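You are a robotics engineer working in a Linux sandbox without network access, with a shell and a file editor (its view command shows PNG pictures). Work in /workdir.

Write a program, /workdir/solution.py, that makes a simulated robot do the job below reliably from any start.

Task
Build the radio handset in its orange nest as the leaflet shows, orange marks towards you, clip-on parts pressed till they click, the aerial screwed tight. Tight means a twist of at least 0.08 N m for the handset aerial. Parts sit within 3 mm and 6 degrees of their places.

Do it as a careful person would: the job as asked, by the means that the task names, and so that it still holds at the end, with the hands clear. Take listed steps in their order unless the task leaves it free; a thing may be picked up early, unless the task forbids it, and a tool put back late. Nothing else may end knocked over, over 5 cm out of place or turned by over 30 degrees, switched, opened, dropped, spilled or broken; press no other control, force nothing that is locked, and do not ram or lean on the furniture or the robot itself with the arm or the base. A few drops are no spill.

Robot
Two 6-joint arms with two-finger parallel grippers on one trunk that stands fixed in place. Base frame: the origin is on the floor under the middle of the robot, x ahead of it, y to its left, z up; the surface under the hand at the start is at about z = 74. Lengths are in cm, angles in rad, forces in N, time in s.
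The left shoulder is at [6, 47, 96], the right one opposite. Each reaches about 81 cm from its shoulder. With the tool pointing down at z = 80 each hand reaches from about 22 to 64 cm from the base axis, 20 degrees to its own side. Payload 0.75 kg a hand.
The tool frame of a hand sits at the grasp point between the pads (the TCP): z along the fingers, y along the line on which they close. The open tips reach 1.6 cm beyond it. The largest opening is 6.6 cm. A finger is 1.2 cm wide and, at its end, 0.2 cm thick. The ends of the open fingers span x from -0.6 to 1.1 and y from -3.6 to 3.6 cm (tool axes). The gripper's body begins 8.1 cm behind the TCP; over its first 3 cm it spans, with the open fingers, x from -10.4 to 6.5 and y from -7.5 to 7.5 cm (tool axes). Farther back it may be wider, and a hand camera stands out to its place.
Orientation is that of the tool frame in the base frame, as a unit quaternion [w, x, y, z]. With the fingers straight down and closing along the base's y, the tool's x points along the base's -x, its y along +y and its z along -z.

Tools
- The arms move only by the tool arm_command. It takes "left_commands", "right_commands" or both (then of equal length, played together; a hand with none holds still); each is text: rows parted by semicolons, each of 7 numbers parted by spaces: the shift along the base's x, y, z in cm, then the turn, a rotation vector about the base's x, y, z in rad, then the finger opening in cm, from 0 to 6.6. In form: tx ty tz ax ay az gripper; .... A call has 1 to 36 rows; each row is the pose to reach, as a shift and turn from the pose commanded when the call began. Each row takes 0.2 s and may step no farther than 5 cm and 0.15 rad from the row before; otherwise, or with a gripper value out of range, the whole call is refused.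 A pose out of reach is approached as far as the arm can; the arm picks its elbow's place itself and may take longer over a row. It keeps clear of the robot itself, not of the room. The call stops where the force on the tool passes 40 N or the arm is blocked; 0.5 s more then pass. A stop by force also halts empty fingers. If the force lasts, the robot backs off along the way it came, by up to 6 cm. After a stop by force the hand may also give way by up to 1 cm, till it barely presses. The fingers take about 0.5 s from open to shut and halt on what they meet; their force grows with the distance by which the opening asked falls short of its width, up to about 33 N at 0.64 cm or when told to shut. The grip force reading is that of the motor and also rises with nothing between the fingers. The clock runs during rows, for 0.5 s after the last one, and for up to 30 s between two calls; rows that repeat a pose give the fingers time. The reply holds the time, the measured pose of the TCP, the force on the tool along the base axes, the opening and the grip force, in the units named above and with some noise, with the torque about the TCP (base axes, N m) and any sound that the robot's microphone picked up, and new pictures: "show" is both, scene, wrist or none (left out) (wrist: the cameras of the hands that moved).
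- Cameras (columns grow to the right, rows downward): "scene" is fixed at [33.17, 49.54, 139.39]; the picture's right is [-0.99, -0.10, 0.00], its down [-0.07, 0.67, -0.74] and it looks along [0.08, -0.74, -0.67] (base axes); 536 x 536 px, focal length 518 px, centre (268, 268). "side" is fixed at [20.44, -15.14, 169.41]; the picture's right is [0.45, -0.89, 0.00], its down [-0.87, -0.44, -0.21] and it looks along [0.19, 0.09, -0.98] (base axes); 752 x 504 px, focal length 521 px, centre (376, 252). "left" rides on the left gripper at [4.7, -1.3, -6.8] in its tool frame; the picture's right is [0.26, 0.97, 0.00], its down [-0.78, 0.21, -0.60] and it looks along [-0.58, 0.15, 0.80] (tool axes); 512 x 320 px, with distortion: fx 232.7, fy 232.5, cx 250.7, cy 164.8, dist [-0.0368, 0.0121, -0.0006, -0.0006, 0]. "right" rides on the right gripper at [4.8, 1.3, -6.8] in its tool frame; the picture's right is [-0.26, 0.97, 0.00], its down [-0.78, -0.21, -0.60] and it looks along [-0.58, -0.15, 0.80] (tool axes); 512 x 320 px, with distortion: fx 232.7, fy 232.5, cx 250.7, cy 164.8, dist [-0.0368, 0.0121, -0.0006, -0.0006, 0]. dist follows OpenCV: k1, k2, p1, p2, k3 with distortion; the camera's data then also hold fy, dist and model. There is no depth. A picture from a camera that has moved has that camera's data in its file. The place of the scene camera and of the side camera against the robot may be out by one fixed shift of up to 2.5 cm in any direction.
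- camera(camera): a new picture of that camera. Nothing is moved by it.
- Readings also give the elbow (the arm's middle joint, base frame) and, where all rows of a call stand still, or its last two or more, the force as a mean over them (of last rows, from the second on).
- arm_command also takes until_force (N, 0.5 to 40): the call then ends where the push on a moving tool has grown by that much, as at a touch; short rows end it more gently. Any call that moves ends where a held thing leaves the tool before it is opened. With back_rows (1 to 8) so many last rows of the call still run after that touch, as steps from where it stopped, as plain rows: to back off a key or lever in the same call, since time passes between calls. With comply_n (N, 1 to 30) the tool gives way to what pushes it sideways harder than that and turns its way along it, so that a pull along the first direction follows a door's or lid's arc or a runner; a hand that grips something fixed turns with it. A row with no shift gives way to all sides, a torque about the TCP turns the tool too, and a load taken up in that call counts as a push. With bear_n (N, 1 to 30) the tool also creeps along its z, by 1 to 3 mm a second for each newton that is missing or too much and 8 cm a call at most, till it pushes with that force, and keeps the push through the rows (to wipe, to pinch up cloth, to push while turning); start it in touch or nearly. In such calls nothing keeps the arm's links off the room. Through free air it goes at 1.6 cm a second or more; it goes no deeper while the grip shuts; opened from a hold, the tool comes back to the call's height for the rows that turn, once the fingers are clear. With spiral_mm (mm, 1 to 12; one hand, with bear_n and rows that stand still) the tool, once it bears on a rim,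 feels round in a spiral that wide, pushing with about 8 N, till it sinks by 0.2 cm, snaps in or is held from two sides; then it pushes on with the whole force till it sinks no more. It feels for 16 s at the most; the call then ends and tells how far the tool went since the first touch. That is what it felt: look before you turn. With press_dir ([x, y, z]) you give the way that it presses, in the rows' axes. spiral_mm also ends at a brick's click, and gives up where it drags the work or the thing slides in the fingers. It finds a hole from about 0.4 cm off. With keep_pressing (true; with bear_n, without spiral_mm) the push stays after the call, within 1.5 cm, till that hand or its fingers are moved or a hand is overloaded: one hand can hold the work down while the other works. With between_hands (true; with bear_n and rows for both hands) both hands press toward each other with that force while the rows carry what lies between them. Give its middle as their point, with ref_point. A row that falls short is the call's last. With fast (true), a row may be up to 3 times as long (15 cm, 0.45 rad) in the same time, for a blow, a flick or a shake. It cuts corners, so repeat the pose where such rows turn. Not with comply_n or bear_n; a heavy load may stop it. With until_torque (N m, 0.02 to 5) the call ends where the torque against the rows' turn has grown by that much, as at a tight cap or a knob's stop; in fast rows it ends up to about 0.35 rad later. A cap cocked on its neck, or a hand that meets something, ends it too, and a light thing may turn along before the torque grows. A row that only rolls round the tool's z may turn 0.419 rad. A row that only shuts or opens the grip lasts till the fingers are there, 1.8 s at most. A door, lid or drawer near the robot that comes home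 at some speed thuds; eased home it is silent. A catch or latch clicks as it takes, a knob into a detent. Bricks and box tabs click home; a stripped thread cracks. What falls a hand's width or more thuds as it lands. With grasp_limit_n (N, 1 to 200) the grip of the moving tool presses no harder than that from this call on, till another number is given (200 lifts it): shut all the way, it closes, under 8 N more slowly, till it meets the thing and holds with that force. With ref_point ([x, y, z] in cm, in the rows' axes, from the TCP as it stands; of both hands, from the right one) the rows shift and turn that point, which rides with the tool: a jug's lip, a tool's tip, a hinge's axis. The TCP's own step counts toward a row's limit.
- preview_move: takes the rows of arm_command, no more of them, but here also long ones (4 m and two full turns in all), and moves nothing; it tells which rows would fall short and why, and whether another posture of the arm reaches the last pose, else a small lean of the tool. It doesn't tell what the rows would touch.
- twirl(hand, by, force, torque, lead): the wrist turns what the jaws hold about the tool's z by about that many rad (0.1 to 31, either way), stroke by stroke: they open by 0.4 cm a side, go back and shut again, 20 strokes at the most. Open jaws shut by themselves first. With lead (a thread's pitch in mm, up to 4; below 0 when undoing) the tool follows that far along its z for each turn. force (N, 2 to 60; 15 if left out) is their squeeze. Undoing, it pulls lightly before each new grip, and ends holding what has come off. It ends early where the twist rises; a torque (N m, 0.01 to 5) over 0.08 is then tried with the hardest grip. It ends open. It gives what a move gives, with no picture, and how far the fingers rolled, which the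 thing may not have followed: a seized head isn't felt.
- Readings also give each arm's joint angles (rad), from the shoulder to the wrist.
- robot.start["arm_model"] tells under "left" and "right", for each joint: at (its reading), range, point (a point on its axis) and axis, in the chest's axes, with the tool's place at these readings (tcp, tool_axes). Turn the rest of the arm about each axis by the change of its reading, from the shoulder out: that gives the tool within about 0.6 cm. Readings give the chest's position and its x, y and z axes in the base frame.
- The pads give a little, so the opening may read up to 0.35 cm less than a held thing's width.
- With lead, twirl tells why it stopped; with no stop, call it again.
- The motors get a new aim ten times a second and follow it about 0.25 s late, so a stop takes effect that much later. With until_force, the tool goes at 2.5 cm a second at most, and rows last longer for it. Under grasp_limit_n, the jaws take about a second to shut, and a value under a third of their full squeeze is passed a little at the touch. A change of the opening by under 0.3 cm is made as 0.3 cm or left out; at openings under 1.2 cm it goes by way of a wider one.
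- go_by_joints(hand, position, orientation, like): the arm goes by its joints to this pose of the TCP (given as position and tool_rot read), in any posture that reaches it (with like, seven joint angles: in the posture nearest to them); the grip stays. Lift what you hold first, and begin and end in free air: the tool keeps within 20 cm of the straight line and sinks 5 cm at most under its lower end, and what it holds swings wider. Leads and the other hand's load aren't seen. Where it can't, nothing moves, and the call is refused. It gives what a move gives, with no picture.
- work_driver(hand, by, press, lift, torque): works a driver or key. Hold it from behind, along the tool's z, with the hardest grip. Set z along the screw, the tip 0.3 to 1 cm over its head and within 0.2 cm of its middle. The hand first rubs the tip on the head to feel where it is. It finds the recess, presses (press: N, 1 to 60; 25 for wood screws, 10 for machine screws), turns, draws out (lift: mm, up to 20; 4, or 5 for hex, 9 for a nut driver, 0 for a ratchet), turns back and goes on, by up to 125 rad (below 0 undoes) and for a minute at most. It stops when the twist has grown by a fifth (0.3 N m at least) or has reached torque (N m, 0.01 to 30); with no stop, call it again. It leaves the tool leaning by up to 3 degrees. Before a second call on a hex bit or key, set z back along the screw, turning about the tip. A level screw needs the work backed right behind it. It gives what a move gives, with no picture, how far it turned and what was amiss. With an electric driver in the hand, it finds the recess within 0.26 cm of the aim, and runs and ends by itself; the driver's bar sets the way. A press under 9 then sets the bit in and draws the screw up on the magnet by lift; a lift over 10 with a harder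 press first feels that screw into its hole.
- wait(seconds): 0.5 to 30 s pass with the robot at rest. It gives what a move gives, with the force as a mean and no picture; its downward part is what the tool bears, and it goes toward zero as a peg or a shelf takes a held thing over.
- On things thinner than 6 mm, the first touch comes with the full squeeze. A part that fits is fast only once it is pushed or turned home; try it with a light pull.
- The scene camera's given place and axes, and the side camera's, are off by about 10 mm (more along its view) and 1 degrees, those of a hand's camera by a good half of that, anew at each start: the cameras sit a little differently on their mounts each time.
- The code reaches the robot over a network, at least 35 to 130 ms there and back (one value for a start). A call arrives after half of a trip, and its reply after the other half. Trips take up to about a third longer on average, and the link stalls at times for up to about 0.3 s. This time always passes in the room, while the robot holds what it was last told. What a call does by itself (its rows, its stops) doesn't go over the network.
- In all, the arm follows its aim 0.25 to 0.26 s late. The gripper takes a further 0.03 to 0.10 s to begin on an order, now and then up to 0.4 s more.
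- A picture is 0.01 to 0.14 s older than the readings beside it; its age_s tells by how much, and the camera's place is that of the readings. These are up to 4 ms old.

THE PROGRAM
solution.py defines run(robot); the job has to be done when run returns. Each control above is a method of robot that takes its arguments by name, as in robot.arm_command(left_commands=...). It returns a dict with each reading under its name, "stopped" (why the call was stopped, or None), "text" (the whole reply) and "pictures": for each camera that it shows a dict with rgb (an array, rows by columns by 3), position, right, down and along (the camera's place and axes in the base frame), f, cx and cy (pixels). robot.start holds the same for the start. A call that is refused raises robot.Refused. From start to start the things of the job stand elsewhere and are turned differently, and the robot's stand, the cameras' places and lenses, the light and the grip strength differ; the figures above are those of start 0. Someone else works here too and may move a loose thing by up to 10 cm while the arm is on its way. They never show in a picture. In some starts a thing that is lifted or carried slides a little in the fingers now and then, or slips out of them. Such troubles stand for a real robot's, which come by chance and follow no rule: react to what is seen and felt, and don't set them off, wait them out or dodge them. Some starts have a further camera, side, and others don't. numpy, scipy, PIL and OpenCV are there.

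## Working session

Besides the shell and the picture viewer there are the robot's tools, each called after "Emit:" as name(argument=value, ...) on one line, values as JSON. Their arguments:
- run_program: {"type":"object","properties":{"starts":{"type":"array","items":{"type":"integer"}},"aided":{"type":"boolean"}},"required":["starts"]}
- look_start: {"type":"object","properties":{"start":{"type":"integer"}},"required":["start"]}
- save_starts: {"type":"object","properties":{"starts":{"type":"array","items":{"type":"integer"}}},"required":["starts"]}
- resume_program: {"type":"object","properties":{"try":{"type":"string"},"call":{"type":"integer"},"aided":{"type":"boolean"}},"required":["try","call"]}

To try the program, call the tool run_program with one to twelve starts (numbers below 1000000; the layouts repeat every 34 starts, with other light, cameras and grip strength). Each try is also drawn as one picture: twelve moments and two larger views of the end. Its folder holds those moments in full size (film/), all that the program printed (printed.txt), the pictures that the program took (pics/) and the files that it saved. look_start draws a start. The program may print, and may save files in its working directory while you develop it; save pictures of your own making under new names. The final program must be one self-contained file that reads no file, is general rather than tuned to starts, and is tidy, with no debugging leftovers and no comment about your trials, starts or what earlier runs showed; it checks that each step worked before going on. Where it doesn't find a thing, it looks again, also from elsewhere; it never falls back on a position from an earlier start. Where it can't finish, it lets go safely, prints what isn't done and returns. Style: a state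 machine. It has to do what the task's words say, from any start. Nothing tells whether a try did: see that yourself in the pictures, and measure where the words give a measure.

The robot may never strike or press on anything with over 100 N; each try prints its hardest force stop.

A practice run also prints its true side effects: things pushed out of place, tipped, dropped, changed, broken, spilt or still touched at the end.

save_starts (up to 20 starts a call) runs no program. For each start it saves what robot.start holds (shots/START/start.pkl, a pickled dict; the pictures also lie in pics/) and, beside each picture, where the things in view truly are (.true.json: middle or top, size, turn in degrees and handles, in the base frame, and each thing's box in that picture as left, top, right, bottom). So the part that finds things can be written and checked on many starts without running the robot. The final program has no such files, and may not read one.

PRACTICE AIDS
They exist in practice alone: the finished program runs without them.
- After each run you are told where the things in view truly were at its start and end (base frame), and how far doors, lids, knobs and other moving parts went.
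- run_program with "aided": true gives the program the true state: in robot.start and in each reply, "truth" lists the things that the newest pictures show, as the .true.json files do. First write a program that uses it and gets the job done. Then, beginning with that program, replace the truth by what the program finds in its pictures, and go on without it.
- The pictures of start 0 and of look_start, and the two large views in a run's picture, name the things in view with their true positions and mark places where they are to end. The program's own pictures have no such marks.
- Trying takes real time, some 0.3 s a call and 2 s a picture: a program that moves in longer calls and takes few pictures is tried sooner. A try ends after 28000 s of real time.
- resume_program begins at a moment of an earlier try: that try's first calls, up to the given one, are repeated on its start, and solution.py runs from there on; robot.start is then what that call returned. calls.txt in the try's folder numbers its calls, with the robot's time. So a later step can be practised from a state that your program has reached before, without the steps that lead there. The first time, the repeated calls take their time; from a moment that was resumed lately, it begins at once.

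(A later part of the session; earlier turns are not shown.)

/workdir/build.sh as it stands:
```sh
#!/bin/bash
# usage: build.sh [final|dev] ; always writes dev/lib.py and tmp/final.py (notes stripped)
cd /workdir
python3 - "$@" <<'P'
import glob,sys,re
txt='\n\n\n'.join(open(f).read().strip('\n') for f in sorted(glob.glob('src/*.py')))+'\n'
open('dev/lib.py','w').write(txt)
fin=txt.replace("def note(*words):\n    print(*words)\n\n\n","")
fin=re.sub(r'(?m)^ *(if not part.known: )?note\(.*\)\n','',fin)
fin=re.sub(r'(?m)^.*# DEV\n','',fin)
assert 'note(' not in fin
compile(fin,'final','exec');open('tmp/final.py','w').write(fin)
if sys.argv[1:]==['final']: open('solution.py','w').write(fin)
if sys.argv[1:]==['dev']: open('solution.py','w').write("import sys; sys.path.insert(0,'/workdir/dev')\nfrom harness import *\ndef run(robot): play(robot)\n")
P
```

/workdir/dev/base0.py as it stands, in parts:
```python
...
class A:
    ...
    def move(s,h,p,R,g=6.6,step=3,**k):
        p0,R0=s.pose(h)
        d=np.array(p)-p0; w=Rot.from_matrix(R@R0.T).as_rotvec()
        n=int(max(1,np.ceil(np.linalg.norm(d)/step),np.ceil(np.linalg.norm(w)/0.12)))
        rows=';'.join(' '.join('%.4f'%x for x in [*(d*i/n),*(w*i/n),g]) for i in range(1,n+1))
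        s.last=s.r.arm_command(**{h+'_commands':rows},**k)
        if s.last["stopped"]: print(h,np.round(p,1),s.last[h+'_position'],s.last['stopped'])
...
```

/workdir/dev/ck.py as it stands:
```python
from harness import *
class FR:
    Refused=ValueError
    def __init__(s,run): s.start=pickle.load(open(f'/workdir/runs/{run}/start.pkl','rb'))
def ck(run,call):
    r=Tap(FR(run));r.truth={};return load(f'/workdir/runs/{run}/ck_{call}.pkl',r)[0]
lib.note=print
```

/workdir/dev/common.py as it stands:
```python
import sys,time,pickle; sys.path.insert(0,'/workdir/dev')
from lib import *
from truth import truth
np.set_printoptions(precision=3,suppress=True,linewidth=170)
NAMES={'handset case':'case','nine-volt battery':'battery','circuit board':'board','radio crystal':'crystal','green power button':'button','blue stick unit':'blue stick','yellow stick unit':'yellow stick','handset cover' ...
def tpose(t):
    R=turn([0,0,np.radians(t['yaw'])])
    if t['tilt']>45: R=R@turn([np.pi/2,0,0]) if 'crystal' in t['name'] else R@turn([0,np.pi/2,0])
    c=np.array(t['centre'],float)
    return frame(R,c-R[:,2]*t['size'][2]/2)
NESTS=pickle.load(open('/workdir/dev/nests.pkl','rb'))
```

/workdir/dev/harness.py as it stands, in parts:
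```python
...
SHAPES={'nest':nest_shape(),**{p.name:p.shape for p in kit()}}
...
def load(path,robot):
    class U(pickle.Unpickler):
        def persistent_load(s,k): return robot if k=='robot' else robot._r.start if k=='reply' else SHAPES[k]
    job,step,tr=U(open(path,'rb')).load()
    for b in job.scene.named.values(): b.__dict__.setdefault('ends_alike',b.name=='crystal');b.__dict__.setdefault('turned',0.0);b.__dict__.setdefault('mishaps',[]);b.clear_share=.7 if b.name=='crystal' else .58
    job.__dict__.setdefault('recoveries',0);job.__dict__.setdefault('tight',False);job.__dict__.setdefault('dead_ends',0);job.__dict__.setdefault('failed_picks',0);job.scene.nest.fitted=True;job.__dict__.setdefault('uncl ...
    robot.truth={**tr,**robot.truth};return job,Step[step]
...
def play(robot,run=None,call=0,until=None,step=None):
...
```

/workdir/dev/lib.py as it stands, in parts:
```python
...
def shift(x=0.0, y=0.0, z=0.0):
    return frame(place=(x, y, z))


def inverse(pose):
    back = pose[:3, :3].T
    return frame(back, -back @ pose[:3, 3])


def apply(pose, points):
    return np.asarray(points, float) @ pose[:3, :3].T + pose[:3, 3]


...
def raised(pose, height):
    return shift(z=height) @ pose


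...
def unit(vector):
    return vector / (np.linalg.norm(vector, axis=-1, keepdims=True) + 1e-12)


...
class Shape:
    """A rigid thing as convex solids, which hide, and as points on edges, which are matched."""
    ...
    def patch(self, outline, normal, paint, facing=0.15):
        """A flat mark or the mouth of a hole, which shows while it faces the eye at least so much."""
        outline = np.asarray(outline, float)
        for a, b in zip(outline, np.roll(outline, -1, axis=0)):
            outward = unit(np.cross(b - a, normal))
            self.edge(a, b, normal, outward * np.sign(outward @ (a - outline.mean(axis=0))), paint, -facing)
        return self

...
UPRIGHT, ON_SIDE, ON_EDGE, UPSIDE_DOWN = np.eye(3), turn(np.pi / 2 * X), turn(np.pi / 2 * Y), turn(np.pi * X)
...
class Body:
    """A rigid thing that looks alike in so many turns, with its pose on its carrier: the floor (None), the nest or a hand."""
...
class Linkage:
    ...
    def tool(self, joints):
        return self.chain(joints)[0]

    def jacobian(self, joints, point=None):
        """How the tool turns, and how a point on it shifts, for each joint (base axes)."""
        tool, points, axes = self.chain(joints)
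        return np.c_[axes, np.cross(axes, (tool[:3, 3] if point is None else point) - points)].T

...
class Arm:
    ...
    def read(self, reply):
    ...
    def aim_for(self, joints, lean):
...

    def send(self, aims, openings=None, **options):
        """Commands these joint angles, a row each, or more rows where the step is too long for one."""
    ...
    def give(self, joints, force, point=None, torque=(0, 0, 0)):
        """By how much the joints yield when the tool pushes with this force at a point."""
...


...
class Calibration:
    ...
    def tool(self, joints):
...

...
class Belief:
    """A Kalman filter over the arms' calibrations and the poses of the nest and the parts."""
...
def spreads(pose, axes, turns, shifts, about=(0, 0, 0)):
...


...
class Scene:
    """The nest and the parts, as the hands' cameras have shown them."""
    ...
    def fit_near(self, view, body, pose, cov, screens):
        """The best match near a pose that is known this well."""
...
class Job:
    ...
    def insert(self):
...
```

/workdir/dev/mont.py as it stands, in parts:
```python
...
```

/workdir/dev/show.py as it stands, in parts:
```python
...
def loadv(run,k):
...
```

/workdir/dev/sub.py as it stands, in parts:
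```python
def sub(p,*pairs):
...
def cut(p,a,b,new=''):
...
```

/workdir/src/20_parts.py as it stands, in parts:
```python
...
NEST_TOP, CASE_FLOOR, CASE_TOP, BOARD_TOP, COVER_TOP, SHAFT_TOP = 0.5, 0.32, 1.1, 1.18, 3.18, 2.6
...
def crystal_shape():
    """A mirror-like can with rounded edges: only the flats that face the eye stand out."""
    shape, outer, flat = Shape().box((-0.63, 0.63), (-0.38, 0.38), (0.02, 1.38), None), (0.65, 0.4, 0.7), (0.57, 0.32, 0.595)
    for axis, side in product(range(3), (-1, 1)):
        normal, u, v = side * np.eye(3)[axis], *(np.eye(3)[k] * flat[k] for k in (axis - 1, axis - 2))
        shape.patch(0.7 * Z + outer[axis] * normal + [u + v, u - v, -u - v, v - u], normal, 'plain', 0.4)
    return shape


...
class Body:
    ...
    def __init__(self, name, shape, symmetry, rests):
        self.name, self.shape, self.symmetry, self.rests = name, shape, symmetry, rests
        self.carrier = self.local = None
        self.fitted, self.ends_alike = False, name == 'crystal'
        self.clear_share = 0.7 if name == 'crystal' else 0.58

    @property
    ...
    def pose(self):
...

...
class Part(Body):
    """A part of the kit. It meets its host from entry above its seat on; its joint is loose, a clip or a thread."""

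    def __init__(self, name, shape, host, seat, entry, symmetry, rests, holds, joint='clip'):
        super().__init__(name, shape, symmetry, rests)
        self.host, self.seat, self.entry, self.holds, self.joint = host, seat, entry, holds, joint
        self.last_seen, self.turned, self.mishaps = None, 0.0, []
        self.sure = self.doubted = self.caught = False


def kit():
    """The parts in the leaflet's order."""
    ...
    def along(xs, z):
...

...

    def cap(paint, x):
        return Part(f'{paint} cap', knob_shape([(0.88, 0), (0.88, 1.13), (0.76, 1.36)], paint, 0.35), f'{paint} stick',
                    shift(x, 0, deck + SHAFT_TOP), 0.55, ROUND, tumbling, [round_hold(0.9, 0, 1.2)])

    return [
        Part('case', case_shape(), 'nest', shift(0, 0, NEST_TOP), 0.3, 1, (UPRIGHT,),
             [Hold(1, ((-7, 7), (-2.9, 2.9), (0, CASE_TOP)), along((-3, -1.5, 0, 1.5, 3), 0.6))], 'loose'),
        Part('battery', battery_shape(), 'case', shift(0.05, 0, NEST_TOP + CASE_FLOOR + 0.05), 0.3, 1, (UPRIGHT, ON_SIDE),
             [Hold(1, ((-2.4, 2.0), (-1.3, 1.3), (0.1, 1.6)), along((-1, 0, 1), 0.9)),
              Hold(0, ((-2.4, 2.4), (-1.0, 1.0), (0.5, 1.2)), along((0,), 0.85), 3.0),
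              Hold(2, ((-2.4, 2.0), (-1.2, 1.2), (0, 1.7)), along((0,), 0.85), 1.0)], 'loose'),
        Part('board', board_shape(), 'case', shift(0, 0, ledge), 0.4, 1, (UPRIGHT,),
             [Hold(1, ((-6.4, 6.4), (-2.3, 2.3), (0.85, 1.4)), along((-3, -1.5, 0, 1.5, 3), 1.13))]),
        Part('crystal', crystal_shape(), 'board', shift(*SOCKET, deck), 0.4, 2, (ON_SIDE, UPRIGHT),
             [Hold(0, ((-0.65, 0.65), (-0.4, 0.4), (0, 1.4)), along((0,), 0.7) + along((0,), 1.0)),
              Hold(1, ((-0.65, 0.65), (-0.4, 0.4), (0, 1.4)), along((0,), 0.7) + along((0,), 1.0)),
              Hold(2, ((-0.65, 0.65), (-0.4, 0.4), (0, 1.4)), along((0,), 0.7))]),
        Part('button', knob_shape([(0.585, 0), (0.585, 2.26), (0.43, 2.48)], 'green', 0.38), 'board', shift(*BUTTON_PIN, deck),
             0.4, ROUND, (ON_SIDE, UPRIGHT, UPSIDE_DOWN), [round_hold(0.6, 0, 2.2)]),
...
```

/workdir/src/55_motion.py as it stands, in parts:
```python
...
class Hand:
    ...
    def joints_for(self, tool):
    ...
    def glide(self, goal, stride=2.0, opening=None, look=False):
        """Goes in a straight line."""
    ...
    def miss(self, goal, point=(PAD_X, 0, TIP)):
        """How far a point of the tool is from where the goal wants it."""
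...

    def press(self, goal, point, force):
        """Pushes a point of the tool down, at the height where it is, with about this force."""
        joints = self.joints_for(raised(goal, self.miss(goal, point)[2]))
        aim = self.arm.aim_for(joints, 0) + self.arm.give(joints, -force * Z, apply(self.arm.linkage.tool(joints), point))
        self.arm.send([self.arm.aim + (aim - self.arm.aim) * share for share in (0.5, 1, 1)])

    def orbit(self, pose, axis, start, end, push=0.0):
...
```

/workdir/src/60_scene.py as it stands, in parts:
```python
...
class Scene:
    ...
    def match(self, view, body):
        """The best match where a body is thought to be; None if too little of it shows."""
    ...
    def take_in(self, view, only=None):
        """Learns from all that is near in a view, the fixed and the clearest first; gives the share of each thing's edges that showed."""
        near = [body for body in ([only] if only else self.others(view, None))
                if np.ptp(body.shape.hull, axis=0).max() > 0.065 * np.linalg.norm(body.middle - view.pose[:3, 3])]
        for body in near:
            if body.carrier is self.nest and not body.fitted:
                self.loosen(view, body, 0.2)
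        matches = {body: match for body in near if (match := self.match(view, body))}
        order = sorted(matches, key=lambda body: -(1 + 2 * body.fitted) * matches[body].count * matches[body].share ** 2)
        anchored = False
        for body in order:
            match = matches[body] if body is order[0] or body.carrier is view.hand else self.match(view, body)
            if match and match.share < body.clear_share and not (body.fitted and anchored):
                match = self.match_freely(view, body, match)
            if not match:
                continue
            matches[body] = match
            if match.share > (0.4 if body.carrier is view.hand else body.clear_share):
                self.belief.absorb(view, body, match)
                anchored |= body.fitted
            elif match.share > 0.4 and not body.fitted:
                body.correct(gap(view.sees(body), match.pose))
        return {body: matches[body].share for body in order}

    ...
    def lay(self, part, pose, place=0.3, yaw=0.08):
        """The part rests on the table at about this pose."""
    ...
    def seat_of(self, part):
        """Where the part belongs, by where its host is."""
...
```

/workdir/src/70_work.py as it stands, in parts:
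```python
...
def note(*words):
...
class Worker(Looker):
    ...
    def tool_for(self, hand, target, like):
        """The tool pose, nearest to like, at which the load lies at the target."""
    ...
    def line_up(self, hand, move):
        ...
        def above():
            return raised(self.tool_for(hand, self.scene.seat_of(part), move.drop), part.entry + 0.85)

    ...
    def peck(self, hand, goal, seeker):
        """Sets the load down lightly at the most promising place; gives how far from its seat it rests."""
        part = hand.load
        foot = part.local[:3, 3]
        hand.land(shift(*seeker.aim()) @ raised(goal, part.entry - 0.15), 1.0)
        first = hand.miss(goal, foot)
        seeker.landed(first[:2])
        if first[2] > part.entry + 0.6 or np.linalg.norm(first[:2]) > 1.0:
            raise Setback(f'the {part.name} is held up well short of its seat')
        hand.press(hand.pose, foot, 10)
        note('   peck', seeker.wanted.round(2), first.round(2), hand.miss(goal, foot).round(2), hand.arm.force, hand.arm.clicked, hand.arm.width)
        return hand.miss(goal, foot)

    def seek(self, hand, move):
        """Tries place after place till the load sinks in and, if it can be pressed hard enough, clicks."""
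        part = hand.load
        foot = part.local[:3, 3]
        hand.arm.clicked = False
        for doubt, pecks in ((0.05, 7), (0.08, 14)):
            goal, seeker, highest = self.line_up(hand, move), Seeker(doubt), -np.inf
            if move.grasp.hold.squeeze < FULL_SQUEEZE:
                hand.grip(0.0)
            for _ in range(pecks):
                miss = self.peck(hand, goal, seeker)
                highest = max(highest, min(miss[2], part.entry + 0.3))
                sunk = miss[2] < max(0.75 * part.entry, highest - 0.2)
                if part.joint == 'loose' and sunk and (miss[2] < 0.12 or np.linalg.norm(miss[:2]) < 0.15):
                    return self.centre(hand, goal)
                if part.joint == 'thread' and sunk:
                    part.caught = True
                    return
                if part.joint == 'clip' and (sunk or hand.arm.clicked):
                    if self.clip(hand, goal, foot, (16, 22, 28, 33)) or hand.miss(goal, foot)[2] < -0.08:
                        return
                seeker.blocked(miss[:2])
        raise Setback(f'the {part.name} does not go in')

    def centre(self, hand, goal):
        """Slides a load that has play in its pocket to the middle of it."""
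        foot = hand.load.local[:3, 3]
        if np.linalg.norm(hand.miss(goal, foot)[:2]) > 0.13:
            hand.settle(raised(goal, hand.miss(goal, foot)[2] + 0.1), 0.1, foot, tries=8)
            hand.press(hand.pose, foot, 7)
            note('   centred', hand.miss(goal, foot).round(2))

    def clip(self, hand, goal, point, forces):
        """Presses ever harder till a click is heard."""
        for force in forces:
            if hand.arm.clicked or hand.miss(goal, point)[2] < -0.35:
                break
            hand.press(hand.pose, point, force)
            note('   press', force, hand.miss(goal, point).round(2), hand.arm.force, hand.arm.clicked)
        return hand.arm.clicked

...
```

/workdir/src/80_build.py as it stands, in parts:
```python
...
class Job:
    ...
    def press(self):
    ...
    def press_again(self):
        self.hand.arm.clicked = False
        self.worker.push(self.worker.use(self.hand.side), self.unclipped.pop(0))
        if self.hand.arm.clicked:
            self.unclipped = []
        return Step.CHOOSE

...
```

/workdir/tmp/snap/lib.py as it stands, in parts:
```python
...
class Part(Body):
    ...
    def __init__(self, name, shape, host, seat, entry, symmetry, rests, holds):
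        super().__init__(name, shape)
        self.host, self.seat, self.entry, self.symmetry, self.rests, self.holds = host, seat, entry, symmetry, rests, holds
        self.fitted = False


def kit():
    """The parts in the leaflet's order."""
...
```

```bash
cd /workdir; cat src/68_look.py; cat dev/rv.py
```

```text
# ---------------------------------------------------------------- looking round


class Looker:
    """Moves the hands' cameras to where they see what is needed."""

    # Where the left camera stands to see the nest, and the bearing of the picture's top; the right one mirrors it.
    NEST_VIEWS = (((-3, 5, 29), -np.pi / 2), ((0, 12, 26), 0.0), ((-16, 9, 25), np.pi))

    def __init__(self, robot):
        self.belief = Belief()
        self.scene = Scene(self.belief)
        self.finder = Finder(self.scene)
        self.hands = {side: Hand(robot, side, self.belief) for side in SIDES}
        self.parked, self.false_leads = set(), []
        self.last_view, self.last_share = None, 0.0

    def park(self, side):
        hand = self.hands[side]
        if side not in self.parked:
            if self.scene.nest.known:
                hand.travel(hand.parking, self.scene.relief())
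            else:
                hand.swing(hand.joints_for(hand.parking))
            self.parked.add(side)

    def use(self, side):
        """One hand, with the other out of its way."""
        self.park('right' if side == 'left' else 'left')
        self.parked.discard(side)
        return self.hands[side]

    def see(self, view, body=None):
        """Takes a view in and notes the parts that are missing from it; gives the share of the body's edges that showed."""
        before = body and body.local  # DEV
        shares = self.scene.take_in(view)
        note('   see', ' '.join(f'{other.name}:{share:.2f}' for other, share in shares.items()), '|', gap(before, body.local).round(2) if body else '')
        for part, share in shares.items():
            if share < 0.2 and not part.fitted and part.carrier is self.scene.nest:
                part.doubted = True
        self.last_view, self.last_share = view, shares.get(body, 0.0)
        return self.last_share

    def calibrate(self, side):
        """Shows the nest to a hand's camera from several sides, seeking it first if need be; gives the views."""
        hand, nest, mirror = self.use(side), self.scene.nest, np.array([1, SIDES[side], 1])
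        guesses, views, seen = cycle([(46, 0), (44, 12), (44, -12), (54, 0), (38, 0)]), [], 0
        for eye, azimuth in 3 * self.NEST_VIEWS:
            place = nest.pose[:3, 3] if nest.known else np.r_[next(guesses), TABLE]
            view = hand.swing(hand.joints_for(hand.aimed(place + mirror * eye, place, azimuth * SIDES[side])), look=True)
            views.append(view)
            seen += self.see(view, nest) > 0.58 if nest.known else self.finder.find_nest(view)
            if seen >= 2 and len(views) >= 3:
                return views
        raise Setback(f'the {side} camera does not find the nest')

    def viewpoints(self, targets, distance):
        """Hands and tool poses for seeing one of the targets, their cameras' poses, and what speaks against each."""
        relief, sides, tools, cameras, costs = self.scene.relief(), [], [], [], []
        for side, hand in self.hands.items():
            poses, cost = hand.viewpoints(targets, distance, relief)
            sides += [side] * len(poses)
            tools.append(poses)
            cameras.append(poses @ hand.calibration.mount)
            costs.append(cost + 0.5 * (side in self.parked))
        return sides, np.vstack(tools), np.vstack(cameras), np.concatenate(costs)

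    def view_from(self, side, tool):
        return self.use(side).travel(tool, self.scene.relief(), WIDEST, look=True)

    def look_over(self, region, distance, views, most=8):
        """The views, with as many new ones as it takes to show the region sharply."""
        points, lack = self.finder.lack(views, region)
        if not len(points):
            return views
        _, spaced = np.unique((points[:, :2] // 9).astype(int), axis=0, return_inverse=True)
        sides, tools, cameras, costs = self.viewpoints([points[spaced.ravel() == k].mean(axis=0) for k in np.unique(spaced)], distance)
        costs[tools[:, 2, 3] < self.scene.level + 11.5 * (not self.scene.named['aerial'].known)] = np.inf
        gains = np.zeros((len(tools), len(points)))
        for side, hand in self.hands.items():
            blank, mine = hand.blank(WIDEST), np.array(sides) == side
            seen = placed(np.linalg.inv(cameras[mine]), points)
            gains[mine] = blank.shows(blank.project(seen), 12) * np.minimum(detail(seen), 0.8)
        chosen = []
        while len(chosen) < most and len(tools):
            worth = np.minimum(gains, lack) @ lack
            best = (worth / (4 + costs)).argmax()
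            if worth[best] < (1.5 if chosen or views else 0):
                break
            chosen.append(best)
            lack = np.maximum(lack - gains[best], 0)
        views = list(views)
        for k in sorted(chosen, key=lambda k: (sides[k] in self.parked, sides[k], tools[k][0, 3])):
            views.append(self.view_from(sides[k], tools[k]))
            self.see(views[-1])
        return views

    def place(self, part, pose):
        """Takes a part to be where it has been sighted, on the table or on other things."""
        pose = part.nearest(pose, part.pose, by_looks=True) if part.known else pose
        if apply(pose, part.shape.hull)[:, 2].min() < self.scene.level + 0.4:
            self.scene.lay(part, pose)
        else:
            self.scene.put(part, self.scene.nest, pose, spreads(pose, np.eye(3), 0.05, 0.25))

    def pick_out(self, views, parts, region, base=0.0):
        """Finds what it can of the parts in the views, the plainest first."""
        for part in sorted(parts, key=lambda part: list(TELLS).index(part.name)):
            left = region.copy()
            for _, place in filter(lambda lead: lead[0] is part, self.false_leads):
                left &= ~self.finder.region(place, 1.5)
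            sighting = Sighting(np.eye(4)) if part.known else self.finder.find(views, part, left, base)
            if not part.known: note('   find', part.name, round(sighting.merit, 2), round(sighting.lead, 2), apply(sighting.pose, part.shape.centre).round(1))
            if sighting.merit > (0.3 if part.name == 'crystal' else 0.42):
                self.place(part, sighting.pose)

    def search_handset(self, part):
        """Looks for a part that may have been left at its seat, or have fallen on to the handset."""
        seat, views = self.scene.seat_of(part), []
        for _ in range(2):
            views.append(self.close_look(self.scene.nest, raised(self.scene.nest.pose, self.scene.deck), views))
            self.see(views[-1])
        sighting = self.finder.compare(views, part, [raised(seat, height) for height in (0, part.entry)])
        note('   at seat', round(sighting.merit, 2))
        if sighting.merit > 0.55:
            self.place(part, sighting.pose)
        self.pick_out(views, [part], self.finder.region(self.scene.nest.middle, 8), self.scene.deck)

    def search(self, parts, attempt):
        """Looks for lost parts, first round where each was last seen, then over the whole bench."""
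        views = []
        for part in parts:
            if part.last_seen is not None and not part.known:
                region = self.finder.region(part.last_seen, 10 + np.ptp(part.shape.hull, axis=0).max() / 2)
                for most in (1, 4):
                    if not part.known:
                        views = self.look_over(region, 22, views, most)
                        self.pick_out(views, [part], region)
                if not part.known and (attempt > 1 or np.linalg.norm((part.last_seen - self.scene.nest.middle)[:2]) < 12):
                    self.search_handset(part)
        if not all(part.known for part in parts):
            views = self.look_over(self.finder.region(), (22, 19, 25)[attempt % 3], views, 14)
            self.pick_out(views, parts, self.finder.region())

    def close_look(self, part, pose, avoid):
        """A view of a part at this pose, from near by and from elsewhere than the views to avoid."""
        middle = apply(pose, part.shape.centre)
        for distance in 12.5 + 0.55 * np.ptp(part.shape.hull, axis=0).max() + np.array([0, 4, 9]):
            sides, tools, cameras, costs = self.viewpoints([middle], distance)
            if len(tools):
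                break
        else:
            raise Setback(f'no camera gets near the {part.name}')
        ways = unit(cameras[:, :3, 3] - middle)
        lying = part.symmetry == ROUND and abs(pose[2, 2]) < 0.5
        costs += 4 * np.maximum(0, 0.6 - np.abs(ways @ pose[:3, 2])) if lying else 4 * np.abs(ways[:, 2] - 0.93)
        for view in avoid:
            costs += 3 * np.exp(8 * (ways @ unit(view.pose[:3, 3] - middle) - 1))
        sight = middle + ways[:, None] * np.linspace(1.5, 9, 12)[:, None]
        costs += 3 * (sight[..., 2] < self.scene.relief(without=[part]).height(sight, 0.6)).any(axis=1)
        blanks = {side: hand.blank(WIDEST) for side, hand in self.hands.items()}
        corners = placed(np.linalg.inv(cameras) @ pose, part.shape.hull)
        costs += [4 * (1 - blanks[side].shows(blanks[side].project(seen), 8).mean()) for side, seen in zip(sides, corners)]
        return self.view_from(sides[costs.argmin()], tools[costs.argmin()])

    def inspect(self, part):
        """Makes sure, from near by, where and how a loose part lies; tells whether it is there."""
        pose, views = part.pose, []
        base = max(0.0, apply(pose, part.shape.hull)[:, 2].min() - self.scene.level)
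        while len(views) < 3:
            views.append(self.close_look(part, pose, views))
            share = self.see(views[-1], part)
            sighting = self.finder.compare(views, part, [part.pose if share > 0.4 else pose])
            if sighting.merit < 0.6 or part.name == 'crystal':
                found = self.finder.find(views, part, self.finder.region(part.middle, 3 + np.ptp(part.shape.hull, axis=0).max() / 2), base)
                sighting = self.finder.compare(views, part, [found.pose, sighting.pose]) if found.merit else sighting
            note('   inspect', part.name, round(share, 2), round(sighting.merit, 2), round(sighting.lead, 2), gap(pose, sighting.pose).round(2))
            if sighting.merit > 0.45 and sighting.lead > 0.13 and len(views) > (part.name == 'crystal') or sighting.merit < 0.2:
                break
        if sighting.merit < 0.4:
            return False
        if share < 0.58 or not part.alike(sighting.pose, part.pose):
            self.place(part, sighting.pose)
            self.scene.take_in(views[-1], part)
        part.sure, part.doubted = True, False
        return True
# rv.py RUN ck view... : replays views from a checkpoint
from ck import *
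import glob,json
from PIL import Image
def hv(job,run,k):
    d=pickle.load(open(f'/workdir/runs/{run}/v{k:03d}.pkl','rb'));h=job.worker.hands[d['side']]
    J=[(f,json.load(open(f))['position']) for f in glob.glob(f'/workdir/runs/{run}/pics/*{d["side"]}.json')]
    g=min(J,key=lambda j:np.abs(np.subtract(j[1],d['meta']['position'])).sum())[0][:-4]+'png'
    h.arm.joints=d['joints'];h.arm.width=d['width']
    return h.view({'pictures':{h.side:{**d['meta'],'rgb':np.array(Image.open(g).convert('RGB'))}}})
def fix(job):
    job.scene.nest.fitted=True
    for b in job.scene.named.values(): b.clear_share=0.7 if b.name=='crystal' else .58
    return job
if __name__=='__main__':
    run=sys.argv[1];job=fix(ck(run,int(sys.argv[2])))
    for k in sys.argv[3:]:
        t=time.process_time();job.worker.see(hv(job,run,int(k)),job.part);print('cpu %.1f'%(time.process_time()-t))
```

```bash
cd /workdir/dev; cat > cd1.py <<'P'
# dataset of near views of the loose crystal with its true place
from ck import *
from show import loadv
import glob,re
out=[]
for rd in sorted(glob.glob('/workdir/runs/03[2-9]_*')+glob.glob('/workdir/runs/040_*')):
    run=rd.split('/')[-1];cks=sorted(int(re.findall(r'ck_(\d+)',f)[0]) for f in glob.glob(rd+'/ck_*.pkl'))
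    if not cks: continue
    cache={}
    def tr(c):
        if c not in cache:
            class U(pickle.Unpickler):
                def persistent_load(s,k): return None
            cache[c]=U(open(f'{rd}/ck_{c}.pkl','rb')).load()[2]
        return cache[c]
    for f in sorted(glob.glob(rd+'/v*.pkl')):
        k=int(re.findall(r'v(\d+)\.pkl',f)[0]);d=pickle.load(open(f,'rb'))
        if 'crystal' not in d['prior'] or d['held']=='crystal' or d['merits'].get('crystal') is None or 'case' not in d['post']: continue
        P=d['prior']['crystal']
        if P[2,3]>17: continue
        nxt=[c for c in cks if c>=k];prv=[c for c in cks if c<k]
        if not nxt or not prv: continue
        a,b=tr(prv[-1]),tr(nxt[0])
        if 'crystal' not in b or 'case' not in b: continue
        t=b['crystal'] if b['crystal']['centre'][2]<74.8 else a.get('crystal')
        if not t or t['centre'][2]>74.8: continue
        bias=apply(d['cam']@d['post']['case'],[0,0,.8])-b['case']['centre']
        if np.abs(bias).max()>.8: continue
        true=np.array(t['centre'])+bias
        e=lambda Q:(apply(d['cam']@Q,[0,0,.7])-true)[:2]
        up=-unit((apply(d['cam']@P,[0,0,.7])-d['cam'][:3,3]))[2]
        out.append((run,k,true,up))
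        print(run,k,'up %.2f dist %.1f'%(up,P[2,3]),'prior',e(P).round(2),'post',e(d['post']['crystal']).round(2),'%.2f'%d['merits']['crystal'],'<<' if np.linalg.norm(e(d['post']['crystal']))>.45 else '') if up<.55 or np.linalg.norm(e(d['post']['crystal']))>.45 else 0
pickle.dump(out,open('/workdir/tmp/cd1.pkl','wb'));print(len(out))
P
OPENBLAS_NUM_THREADS=1 python3 cd1.py 2>&1 | tail -70
```

```text
032_start1 116 up 0.46 dist 14.0 prior [0.15 0.37] post [-0.04  0.27] 0.65 
032_start1 121 up 0.45 dist 13.3 prior [-0.03  0.28] post [-0.02  0.17] 0.70 
032_start1 132 up 0.46 dist 14.2 prior [0.06 0.29] post [-0.03  0.22] 0.72 
032_start7 71 up 0.47 dist 12.7 prior [ 0.01 -0.16] post [0.19 0.06] 0.72 
032_start7 76 up 0.47 dist 11.9 prior [0.19 0.06] post [0.12 0.14] 0.70 
032_start7 77 up 0.47 dist 12.8 prior [0.02 0.11] post [0.12 0.08] 0.68 
038_start13 81 up 0.45 dist 11.9 prior [-0.15 -0.14] post [-0.12  0.12] 0.62 
038_start13 98 up 0.44 dist 11.9 prior [-0.05  0.49] post [0.   0.05] 0.71 
038_start13 111 up 0.43 dist 13.1 prior [-0.25 -0.1 ] post [-0.15  0.04] 0.68 
038_start37 95 up 0.45 dist 13.5 prior [-0.09  0.04] post [-0.29 -0.  ] 0.59 
038_start37 113 up 0.44 dist 11.9 prior [0.14 0.1 ] post [0.06 0.08] 0.73 
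038_start44 29 up 0.51 dist 14.6 prior [0.14 0.19] post [0.31 0.03] 0.65 
038_start44 131 up 0.43 dist 11.7 prior [-0.02 -0.04] post [-0.15  0.  ] 0.67 
038_start57 84 up 0.41 dist 14.4 prior [-0.1  -0.12] post [ 0.11 -0.23] 0.64 
039_start36 98 up 0.41 dist 14.0 prior [-0.08 -0.28] post [-0.35  0.01] 0.54 
039_start40 66 up 0.49 dist 14.0 prior [-0.26  0.45] post [-0.09  0.4 ] 0.65 
039_start40 73 up 0.51 dist 13.1 prior [-0.11  0.34] post [-0.07  0.45] 0.70 <<
039_start40 74 up 0.51 dist 14.3 prior [-0.09  0.48] post [-0.03  0.25] 0.66 
039_start40 93 up 0.50 dist 12.7 prior [0.28 0.32] post [ 0.07 -0.15] 0.62 
039_start40 95 up 0.44 dist 12.9 prior [-0.05 -0.19] post [0.12 0.  ] 0.70 
039_start40 124 up 0.43 dist 11.5 prior [0.18 0.3 ] post [-0.1 -0.1] 0.66 
039_start40 125 up 0.43 dist 12.8 prior [-0.19 -0.02] post [0.1  0.29] 0.66 
039_start53 42 up 0.45 dist 16.7 prior [-0.    0.03] post [0.04 0.  ] 0.67 
039_start53 95 up 0.39 dist 11.7 prior [0.16 0.  ] post [1.13 0.13] 0.56 <<
039_start53 130 up 0.41 dist 13.0 prior [-7.71 13.  ] post [-7.58 13.16] 0.46 <<
039_start53 137 up 0.41 dist 12.4 prior [-7.59 13.18] post [-7.27 13.24] 0.49 <<
039_start53 139 up 0.94 dist 13.1 prior [-7.28 13.28] post [-6.82 13.24] 0.71 <<
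039_start53 140 up 0.93 dist 12.7 prior [-6.8  13.38] post [-6.86 13.15] 0.50 <<
039_start53 141 up 0.76 dist 13.4 prior [-7.03 13.38] post [-7.08 13.4 ] 0.70 <<
039_start53 142 up 0.94 dist 12.4 prior [-7.14 13.47] post [-6.85 13.15] 0.69 <<
039_start78 42 up 0.40 dist 7.9 prior [ 0.08 -0.21] post [ 0.06 -0.07] 0.59 
039_start78 46 up 0.42 dist 10.5 prior [ 0.04 -0.06] post [ 0.04 -0.09] 0.54 
040_start112 41 up 0.25 dist 15.1 prior [-0.36 -0.15] post [-0.25 -0.11] 0.81 
040_start112 122 up 0.41 dist 12.9 prior [ 0.07 -0.19] post [-0.1  -0.07] 0.89 
040_start112 151 up 0.40 dist 11.6 prior [-0.12 -0.23] post [-0.96  0.41] 0.71 <<
040_start112 152 up 0.40 dist 12.8 prior [-2.87  0.3 ] post [-2.34 -0.01] 0.84 <<
040_start112 158 up 0.42 dist 13.0 prior [-2.3  -0.01] post [-2.34 -0.01] 0.15 <<
040_start112 159 up 0.95 dist 13.2 prior [-2.39  0.03] post [-2.34 -0.01] 0.01 <<
040_start112 171 up 0.41 dist 12.8 prior [-0.02 -0.13] post [ 1.07 -0.22] 0.75 <<
040_start112 215 up 0.40 dist 11.5 prior [-0.94  0.31] post [-0.92  0.54] 0.87 <<
040_start112 216 up 0.98 dist 11.9 prior [-0.97  0.5 ] post [-0.94  0.53] 0.22 <<
040_start112 217 up 0.94 dist 12.6 prior [-0.95  0.52] post [-0.94  0.53] 0.26 <<
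040_start112 219 up 0.42 dist 12.9 prior [ 0.01 -0.05] post [-0.02 -0.06] 0.86 
040_start112 309 up 0.38 dist 12.6 prior [-0.03 -0.  ] post [-0.06 -0.03] 0.75 
040_start112 312 up 0.39 dist 13.1 prior [-0.08 -0.21] post [-0.03 -0.19] 0.67 
040_start112 331 up 0.37 dist 11.6 prior [0.03 0.  ] post [ 0.09 -0.06] 0.78 
040_start71 98 up 0.43 dist 13.5 prior [-0.12 -0.08] post [-0.14  0.06] 0.78 
040_start87 117 up 0.45 dist 13.0 prior [ 0.14 -0.05] post [-0.04 -0.08] 0.63 
040_start87 134 up 0.44 dist 12.7 prior [-0.01  0.08] post [0.13 0.42] 0.62 
040_start87 135 up 0.45 dist 13.9 prior [0.15 0.43] post [-0.09  0.01] 0.71 
133
```

```bash
cd /workdir/dev; cat > cd2.py <<'P'
from ck import *
from show import loadv
data=pickle.load(open('/workdir/tmp/cd1.pkl','rb'))
def mk(facing,big=None):
    shape, outer, flat = Shape().box((-0.63, 0.63), (-0.38, 0.38), (0.02, 1.38), None), (0.65, 0.4, 0.7), (0.57, 0.32, 0.595)
    for axis, side in product(range(3), (-1, 1)):
        normal, u, v = side * np.eye(3)[axis], *(np.eye(3)[k] * flat[k] for k in (axis - 1, axis - 2))
        shape.patch(0.7 * Z + outer[axis] * normal + [u + v, u - v, -u - v, v - u], normal, 'plain', big if axis==1 and big else facing)
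    return shape
V={'.4':mk(.4),'.25':mk(.25),'.4/.2':mk(.4,.2),'.15':mk(.15)}
sc=Scene(Belief());b=sc.named['crystal'];R={k:[] for k in V};rng=np.random.default_rng(0)
for run,k,true,up in data:
    if run=='039_start53' and k>120 or run=='040_start112' and k in(152,158,159): continue
    d,v=loadv(run,k);P=d['cam']@d['post']['crystal'];c=apply(P,[0,0,.7])
    if np.linalg.norm((c-true)[:2])>.45: P=shift(*(true-c)[:2])@P
    ref=apply(P,[0,0,.7]);back=inverse(d['cam']);o=rng.normal(0,.12,2)
    for n,s in V.items():
        b.shape=s;row=[up]
        for sd in(.15,.45):
            Q=back@shift(*o)@P;cov=spreads(Q,back[:3,:3],(.005,.005,.06),(sd,sd,.06),(0,0,.7))
            m=sc.fit_near(v,b,Q,cov,[]);row+=[m.share,np.linalg.norm((apply(d['cam']@m.pose,[0,0,.7])-ref)[:2]),m.count]
        R[n].append(row)
for n,r in R.items():
    r=np.array(r)
    for nm,sel in(('graze',r[:,0]<.55),('steep',r[:,0]>=.55)):
        x=r[sel];print(n,nm,len(x),'share',np.percentile(x[:,1],[5,25,50]).round(2),'err',np.percentile(x[:,2],[50,90,100]).round(2),'free share',np.percentile(x[:,4],[5,50]).round(2),'err',np.percentile(x[:,5],[50,90,100]).round(2),(x[:,5]>.5).sum())
P
OPENBLAS_NUM_THREADS=1 python3 cd2.py 2>&1 | tail
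```

```text
.4 graze 39 share [0.51 0.59 0.66] err [0.07 0.19 0.33] free share [0.51 0.64] err [0.1  0.36 1.24] 2
.4 steep 85 share [0.51 0.63 0.71] err [0.02 0.2  0.37] free share [0.51 0.72] err [0.03 0.23 0.41] 0
.25 graze 39 share [0.5  0.61 0.65] err [0.07 0.21 0.33] free share [0.53 0.65] err [0.09 0.33 1.24] 1
.25 steep 85 share [0.48 0.59 0.66] err [0.03 0.2  0.37] free share [0.5  0.65] err [0.09 0.23 0.41] 0
.4/.2 graze 39 share [0.5  0.61 0.66] err [0.07 0.2  0.33] free share [0.53 0.65] err [0.09 0.33 1.24] 1
.4/.2 steep 85 share [0.51 0.63 0.71] err [0.02 0.2  0.37] free share [0.51 0.72] err [0.03 0.23 0.41] 0
.15 graze 39 share [0.5  0.61 0.65] err [0.08 0.21 0.33] free share [0.53 0.65] err [0.1  0.33 1.24] 1
.15 steep 85 share [0.45 0.53 0.6 ] err [0.06 0.21 0.37] free share [0.45 0.58] err [0.09 0.23 0.39] 0
```

```bash
cd /workdir; awk '/^# 21[1-4] /{p=1} /^# 215 /{p=0} p' runs/040_start87/replies.txt | grep -E "^#|right_(pos|wrist|width|ft|tool)|heard" | cut -c1-150; grep bat.txt -c dev/harness.py; cat src/35_hand.py | head -50; grep -n "PLAY" src/*.py | head -20
```

```text
# 211 arm_command {} 
right_position: [46.8, 1.13, 78.49]
right_tool_rot: [-0.268, 0.666, 0.646, 0.26]
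right_wrist_force: [-6.6, -4.5, 28.0]
right_ft_torque: [0.65, 0.23, -0.26]
right_width: 2.48
heard: snap
# 212 arm_command {} 
right_position: [46.81, 1.19, 78.63]
right_tool_rot: [-0.269, 0.665, 0.647, 0.257]
right_wrist_force: [-7.1, -8.1, 3.9]
right_ft_torque: [-0.01, 0.01, -0.12]
right_width: 2.48
heard: pop
# 213 arm_command {'grasp_limit_n': 200.0} 
right_position: [46.84, 1.19, 78.7]
right_tool_rot: [-0.269, 0.665, 0.647, 0.259]
right_wrist_force: [-8.4, -6.8, 3.1]
right_ft_torque: [0.07, 0.1, -0.09]
right_width: 3.29
# 214 arm_command {'show': 'wrist'} 
right_position: [46.71, 1.17, 81.1]
right_tool_rot: [-0.271, 0.664, 0.649, 0.253]
right_wrist_force: [3.3, 3.4, -5.6]
right_ft_torque: [0.07, -0.1, -0.01]
right_width: 3.29
1
# ---------------------------------------------------------------- the gripper

TIP = 1.6
PAD_X = 0.34
# Sections of a finger: z, then its span along x and, from the pad outwards, along y.
FINGER = np.array([(TIP, -0.154, 0.833, 0.0, 0.162), (-0.9, -1.019, 1.343, 0.232, 1.245), (-2.2, -1.6, 1.6, 0.25, 1.85),
                   (-5.5, -3.4, 1.6, 0.25, 2.0)])
KNUCKLE = np.array([(-3.0, -1.0, 1.8, 0.6, 3.4), (-5.5, -3.0, 2.0, 0.6, 4.0)])
# The faces of the gripper's body: the rail, the hand camera, the block that stands out opposite, and the wrist.
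BODY = (((-3.4, 3.0), (-7.5, 7.5), (-8.1, -8.1)), ((3.0, 6.4), (-3.4, 3.4), (-5.6, -5.6)), ((6.5, 6.5), (-3.4, 3.4), (-8.1, -6.8)),
        ((-10.4, -4.8), (-2.8, 2.8), (-8.1, -8.1)), ((-11.8, -11.8), (-2.8, 2.8), (-14, -10)),
        ((4, 4), (-3.5, 3.5), (-18, -9.7)), ((-4, -4), (-3.5, 3.5), (-18, -15.5)))
# The corners of the open gripper that the robot keeps clear of its own trunk.
CORNERS = np.array([*product((-1.8, 1.9), (-3.7, 3.7), [TIP]), *product((-2.0, 2.0), (-5.5, 5.5), [-4.0]),
                    *product((-3.4, 6.5), (-8.1, 0, 8.1), [-8.1]), *product([6.5], (-3, 3), [-5.6]), *product([-10.4], (-3, 3), [-11])])


def section(row, width, side):
    z, x0, x1, y0, y1 = row
    return np.array([(x0, y0, z), (x1, y0, z), (x1, y1, z), (x0, y1, z)]) * [1, side, 1] + side * width / 2 * Y


def finger_shape(width):
    """The outlines of the fingers' ends."""
    shape = Shape()
    for side in (-1, 1):
        tip, root = (section(row, width, side) for row in FINGER[:2])
        shape.solid(np.vstack([tip, root]))
        normals = unit(np.cross(tip - root, np.roll(root, -1, axis=0) - root))
        normals *= np.sign((normals * (root - shape.corners[-1].mean(axis=0))).sum(axis=1, keepdims=True))
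        for k in range(4):
            shape.edge(tip[k], root[k], normals[k - 1], normals[k], 'dark', 0)
            shape.edge(tip[k], tip[(k + 1) % 4], normals[k], Z, 'dark', 0)
    return shape


def lattice(xs, ys, zs, spacing):
    return np.array(list(product(*(np.linspace(a, b, int(np.ceil((b - a) / spacing)) + 1) for a, b in (xs, ys, zs)))))


def finger_points(rows, count, width, opening):
    """Points on the space that both fingers sweep between two widths."""
    steps = np.linspace(0, 1, count)[:, None]
    return np.array([(x, side * y, z) for z, x0, x1, y0, y1 in rows[0] + steps * (rows[1] - rows[0])
                     for x in (x0, (x0 + x1) / 2, x1) for y in (width / 2 + y0, opening / 2 + y1) for side in (-1, 1)])


@cache
def gripper_points(width, opening):
    """The gripper's surface, in three groups from the fingertips to the body."""
src/45_belief.py:7:    PLAY = np.array([3.0, 3.0, 3.0, 5.0, 5.0, 5.0]) * 1e-3
src/45_belief.py:8:    SPREADS = np.r_[[0.03] * 6, [1.0] * 6, PLAY, [0.006] * 3, [0.1] * 3]
src/45_belief.py:65:            self.cov[index, index] += (1 - kept ** 2) * calibration.PLAY ** 2
src/50_plan.py:3:PLAY, SEAT_PLAY, STANDOFF = 0.5, 0.3, 3.8
src/50_plan.py:39:        gripper = placed(np.array([grasp.pose for grasp in found]), np.vstack(gripper_points(width + 0.1, width + 2 * PLAY)))
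src/50_plan.py:148:        openings = np.minimum(spans + 2 * (SEAT_PLAY if seat else PLAY * (0.5 + 0.5 * self.slack)), WIDEST)
src/60_scene.py:79:            self.belief.loosen(view.hand.calibration, np.diag(np.r_[[0] * 12, amount * Calibration.PLAY, [0] * 6] ** 2))
src/70_work.py:106:        self.let_go(hand, PLAY)
src/70_work.py:294:        self.let_go(hand, SEAT_PLAY)
src/70_work.py:355:            self.let_go(hand, PLAY)
```

```bash
cd /workdir/dev; cat > e1.py <<'P'
from sub import *
sub('20_parts.py',
("""    \"\"\"A mirror-like can with rounded edges: only the flats that face the eye stand out.\"\"\"""","""    \"\"\"A mirror-like can with rounded edges: only the flats that face the eye stand out, the broad ones soonest.\"\"\""""),
("normal, 'plain', 0.4)\n    return shape","normal, 'plain', 0.2 if axis == 1 else 0.4)\n    return shape"),
("""        self.fitted, self.ends_alike = False, name == 'crystal'
        self.clear_share = 0.7 if name == 'crystal' else 0.58
""","""        self.fitted = False
        self.faint = self.ends_alike = name == 'crystal'
        self.clear_share = 0.7 if self.faint else 0.58
"""),
("""    \"\"\"A part of the kit. It meets its host from entry above its seat on; its joint is loose, a clip or a thread.\"\"\"

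    def __init__(self, name, shape, host, seat, entry, symmetry, rests, holds, joint='clip'):""",
"""    \"\"\"A part of the kit. It meets its host from entry above its seat on; its joint is loose, a clip or a thread.

    A part with slack can slide so far from its seat along its own x.
    \"\"\"

    def __init__(self, name, shape, host, seat, entry, symmetry, rests, holds, joint='clip', slack=0.0):"""),
("self.host, self.seat, self.entry, self.holds, self.joint = host, seat, entry, holds, joint","self.host, self.seat, self.entry, self.holds, self.joint, self.slack = host, seat, entry, holds, joint, slack"),
("shift(0.05, 0, NEST_TOP + CASE_FLOOR + 0.05)","shift(-0.05, 0, NEST_TOP + CASE_FLOOR + 0.05)"),
("along((0,), 0.85), 3.0),","along((0,), 0.85), 3.0, firm=False),"),
("along((0,), 0.85), 1.0)], 'loose'),","along((0,), 0.85), 1.0)], 'loose', 0.4),"),
)
sub('60_scene.py',("if match and match.share < body.clear_share and not (body.fitted and anchored):","if match and match.share < body.clear_share and not (body.faint or body.fitted and anchored):"))
sub('70_work.py',
("""        self.scene.lay(part, pose)
        part.sure = self.see(hand.glide(hand.pose @ shift(z=-STANDOFF), look=True), part) > 0.4
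""","""        self.scene.lay(part, pose)
        part.sure = self.see(hand.glide(hand.pose @ shift(z=-STANDOFF), look=True), part) > 0.4 and not part.faint
"""),
("return raised(self.tool_for(hand, self.scene.seat_of(part), move.drop), part.entry + 0.85)","return raised(self.tool_for(hand, self.scene.seat_of(part) @ shift(x=part.slack / 2), move.drop), part.entry + 0.85)"),
("""                if part.joint == 'loose' and sunk and (miss[2] < 0.12 or np.linalg.norm(miss[:2]) < 0.15):
                    return self.centre(hand, goal)
""","""                if part.joint == 'loose' and sunk and (miss[2] < 0.12 or np.linalg.norm(miss[:2]) < 0.15):
                    return self.take_up_slack(hand, goal)
"""),
("""                    if self.clip(hand, goal, foot, (16, 22, 28, 33)) or hand.miss(goal, foot)[2] < -0.08:""",
"""                    if self.clip(hand, goal, foot, (16, 22, 28, 33)) or hand.miss(goal, foot)[2] < (0.2 if part.faint else -0.08):"""),
)
cut('70_work.py',"    def centre(self, hand, goal):","    def clip(self","""    def take_up_slack(self, hand, goal):
        \"\"\"Slides a load that has slack in its pocket up to the wall at its seat.\"\"\"
        part = hand.load
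        if part.slack:
            hand.press(hand.pose, part.local[:3, 3], 4, -9 * part.pose[:3, 0])
            note('   slid', hand.miss(goal, part.local[:3, 3]).round(2), hand.arm.force)

""")
sub('55_motion.py',
("""    def press(self, goal, point, force):
        \"\"\"Pushes a point of the tool down, at the height where it is, with about this force.\"\"\"
        joints = self.joints_for(raised(goal, self.miss(goal, point)[2]))
        aim = self.arm.aim_for(joints, 0) + self.arm.give(joints, -force * Z, apply(self.arm.linkage.tool(joints), point))
        self.arm.send([self.arm.aim + (aim - self.arm.aim) * share for share in (0.5, 1, 1)])
""","""    def press(self, point, force, sideways=0 * X):
        \"\"\"Pushes a point of the tool down, and perhaps sideways, with about these forces.\"\"\"
        arm, joints = self.arm, self.arm.joints
        point = apply(arm.linkage.tool(joints), point)
        lean = np.clip(np.linalg.pinv(arm.linkage.jacobian(joints, point))[:, 3:] @ sideways / 0.03, -1, 1)
        aim = arm.aim_for(joints, lean) + arm.give(joints, sideways - force * Z, point)
        arm.send([arm.aim + (aim - arm.aim) * share for share in (0.5, 1, 1)])
"""))
sub('70_work.py',("hand.press(hand.pose, foot, 10)","hand.press(foot, 10)"),("hand.press(hand.pose, point, force)","hand.press(point, force)"),("hand.press(hand.pose, part.local[:3, 3], 4,","hand.press(part.local[:3, 3], 4,"))
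sub('80_build.py',("self.unclipped.pop(0)","self.unclipped.pop()"))
P
cat sub.py; python3 e1.py; grep -n "\.press(" ../src/*.py; grep -n "crystal" ../src/*.py | cut -c1-170
```

```text
def sub(p,*pairs):
    p='/workdir/src/'+p if not p.startswith('/') else p
    s=open(p).read()
    for a,b in pairs:
        assert s.count(a)==1,(p,a,s.count(a))
        s=s.replace(a,b)
    open(p,'w').write(s)
def cut(p,a,b,new=''):
    p='/workdir/src/'+p if not p.startswith('/') else p
    s=open(p).read();assert s.count(a)==1,(a,s.count(a));i=s.index(a);j=s.index(b,i+1) if b else len(s)
    open(p,'w').write(s[:i]+new+s[j:])
../src/70_work.py:191:        hand.press(foot, 10)
../src/70_work.py:223:            hand.press(part.local[:3, 3], 4, -9 * part.pose[:3, 0])
../src/70_work.py:231:            hand.press(point, force)
../src/20_parts.py:60:def crystal_shape():
../src/20_parts.py:126:        self.faint = self.ends_alike = name == 'crystal'
../src/20_parts.py:155:        if self.name == 'crystal':
../src/20_parts.py:219:        Part('crystal', crystal_shape(), 'board', shift(*SOCKET, deck), 0.4, 2, (ON_SIDE, UPRIGHT),
../src/60_scene.py:133:        part.ends_alike, part.turned = part.name == 'crystal', 0.0
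../src/65_find.py:10:         'crystal': ('edgy', 0.6, 0.7, (0, 0, 0.7))}
../src/65_find.py:147:            trust = min(response / 0.45, 1.1) if part.name == 'crystal' else 1.0
../src/68_look.py:114:            if sighting.merit > (0.3 if part.name == 'crystal' else 0.42):
../src/68_look.py:174:            if sighting.merit < 0.6 or part.name == 'crystal':
../src/68_look.py:178:            if sighting.merit > 0.45 and sighting.lead > 0.13 and len(views) > (part.name == 'crystal') or sighting.merit < 0.2:
../src/70_work.py:57:        """Grips a part. The crystal's two long sides look alike; if the grip shows them swapped, it is let go again."""
../src/70_work.py:64:        swapped = (part.name == 'crystal' and grasp.width > 1 and not missed
../src/70_work.py:114:        steady = part.rests + (UPSIDE_DOWN,) * (part.name == 'crystal')
../src/70_work.py:126:        """The crystal's ends look alike, but only one clicks in: this one is taken out and laid down as the wrong one."""
../src/80_build.py:132:        return Step.TURN_OVER if self.part.name == 'crystal' and not self.home else Step.RELEASE
```

```bash
cd /workdir; python3 - <<'P'
s=open('dev/harness.py').read()
a=s.index("    for b in job.scene.named.values(): b.__dict__.setdefault('ends_alike'");b=s.index("    job.__dict__.setdefault('recoveries'")
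s=s[:a]+"""    for p in [Body('nest',SHAPES['nest'],2,(UPRIGHT,)),*kit()]:
        b=job.scene.named[p.name]
        for k,v in p.__dict__.items():
            if k in('seat','entry','holds','slack','faint','clear_share') or k not in b.__dict__: b.__dict__[k]=v
"""+s[b:]
open('dev/harness.py','w').write(s)
P
sed -i "s/if sighting.merit > (0.3 if part.name == 'crystal' else 0.42)/if sighting.merit > (0.3 if part.faint else 0.42)/; s/if sighting.merit < 0.6 or part.name == 'crystal':/if sighting.merit < 0.6 or part.faint:/; s/len(views) > (part.name == 'crystal')/len(views) > part.faint/" src/68_look.py
sed -i "s/if part.name == 'crystal' else 1.0/if part.faint else 1.0/" src/65_find.py
./build.sh; cat > solution.py <<'P'
import sys,os; sys.path.insert(0,'/workdir/dev')
from harness import *
R={'112':86,'87':75,'71':43,'72':42}
def run(robot):
    s=os.getcwd().split('start')[-1]
    play(robot,'040_start'+s,R[s],until=lambda job,step: step.name=='LOCATE' and job.part.name!='battery')
P
```

```text
(no output)
```

Emit:
resume_program(try="040_start72", call=42, aided=true)

```text
start 72: the program ran to its end; ended at 200 s after 8 calls; force stops 0; side effects: none; picture: runs/042_start72/film.png
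truly, at the start (base frame, cm): handset case middle [34.5, 4.0, 74.8], turned -101.0 degrees; nine-volt battery middle [39.6, -6.9, 74.8], turned -1.0 degrees; circuit board middle [51.2, 27.3, 74.8], turned 90.0 degrees; radio crystal middle [32.5, -6.6, 74.4], turned 19.0 degrees; green power button middle [41.8, -13.9, 74.6], turned -147.0 degrees; blue stick unit middle [30.5, 15.1, 75.3], turned 89.0 degrees; yellow stick unit middle [54.3, -13.5, 75.3], turned 15.0 degrees; handset cover middle [60.3, 11.0, 76.0], turned -89.0 degrees; handset aerial middle [58.7, -5.4, 78.5], turned -73.0 degrees; red lamp lens middle [40.4, 26.1, 74.7], turned 90.0 degrees; blue thumb cap middle [38.9, -18.4, 74.7], turned -13.0 degrees; yellow thumb cap middle [51.0, -18.1, 74.7], turned 160.0 degrees; new white gear middle [40.2, 45.5, 75.1], turned -90.0 degrees; handset leaflet middle [76.0, 16.9, 87.3], turned -89.0 degrees; green gear middle [47.2, 55.9, 76.2], turned -90.0 degrees
truly, at the end (base frame, cm): handset case middle [46.6, 7.1, 75.4], turned -90.0 degrees; nine-volt battery middle [46.7, 7.1, 75.8], turned -91.0 degrees; circuit board middle [51.2, 27.3, 74.8], turned 90.0 degrees; radio crystal middle [32.5, -6.6, 74.4], turned 19.0 degrees; green power button middle [41.8, -13.9, 74.6], turned -147.0 degrees; blue stick unit middle [30.5, 15.1, 75.3], turned 89.0 degrees; yellow stick unit middle [54.3, -13.5, 75.3], turned 15.0 degrees; handset cover middle [60.3, 11.0, 76.0], turned -89.0 degrees; handset aerial middle [58.7, -5.4, 78.5], turned -73.0 degrees; red lamp lens middle [40.4, 26.1, 74.7], turned 90.0 degrees; blue thumb cap middle [38.9, -18.4, 74.7], turned -13.0 degrees; yellow thumb cap middle [51.0, -18.1, 74.7], turned 160.0 degrees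; handset leaflet middle [76.0, 16.9, 87.3], turned -89.0 degrees; green cell middle [43.5, -56.2, 76.1], turned -50.0 degrees; green cell middle [49.7, -56.2, 76.1], turned 30.0 degrees; new white gear middle [40.2, 45.5, 75.1], turned -90.0 degrees
```

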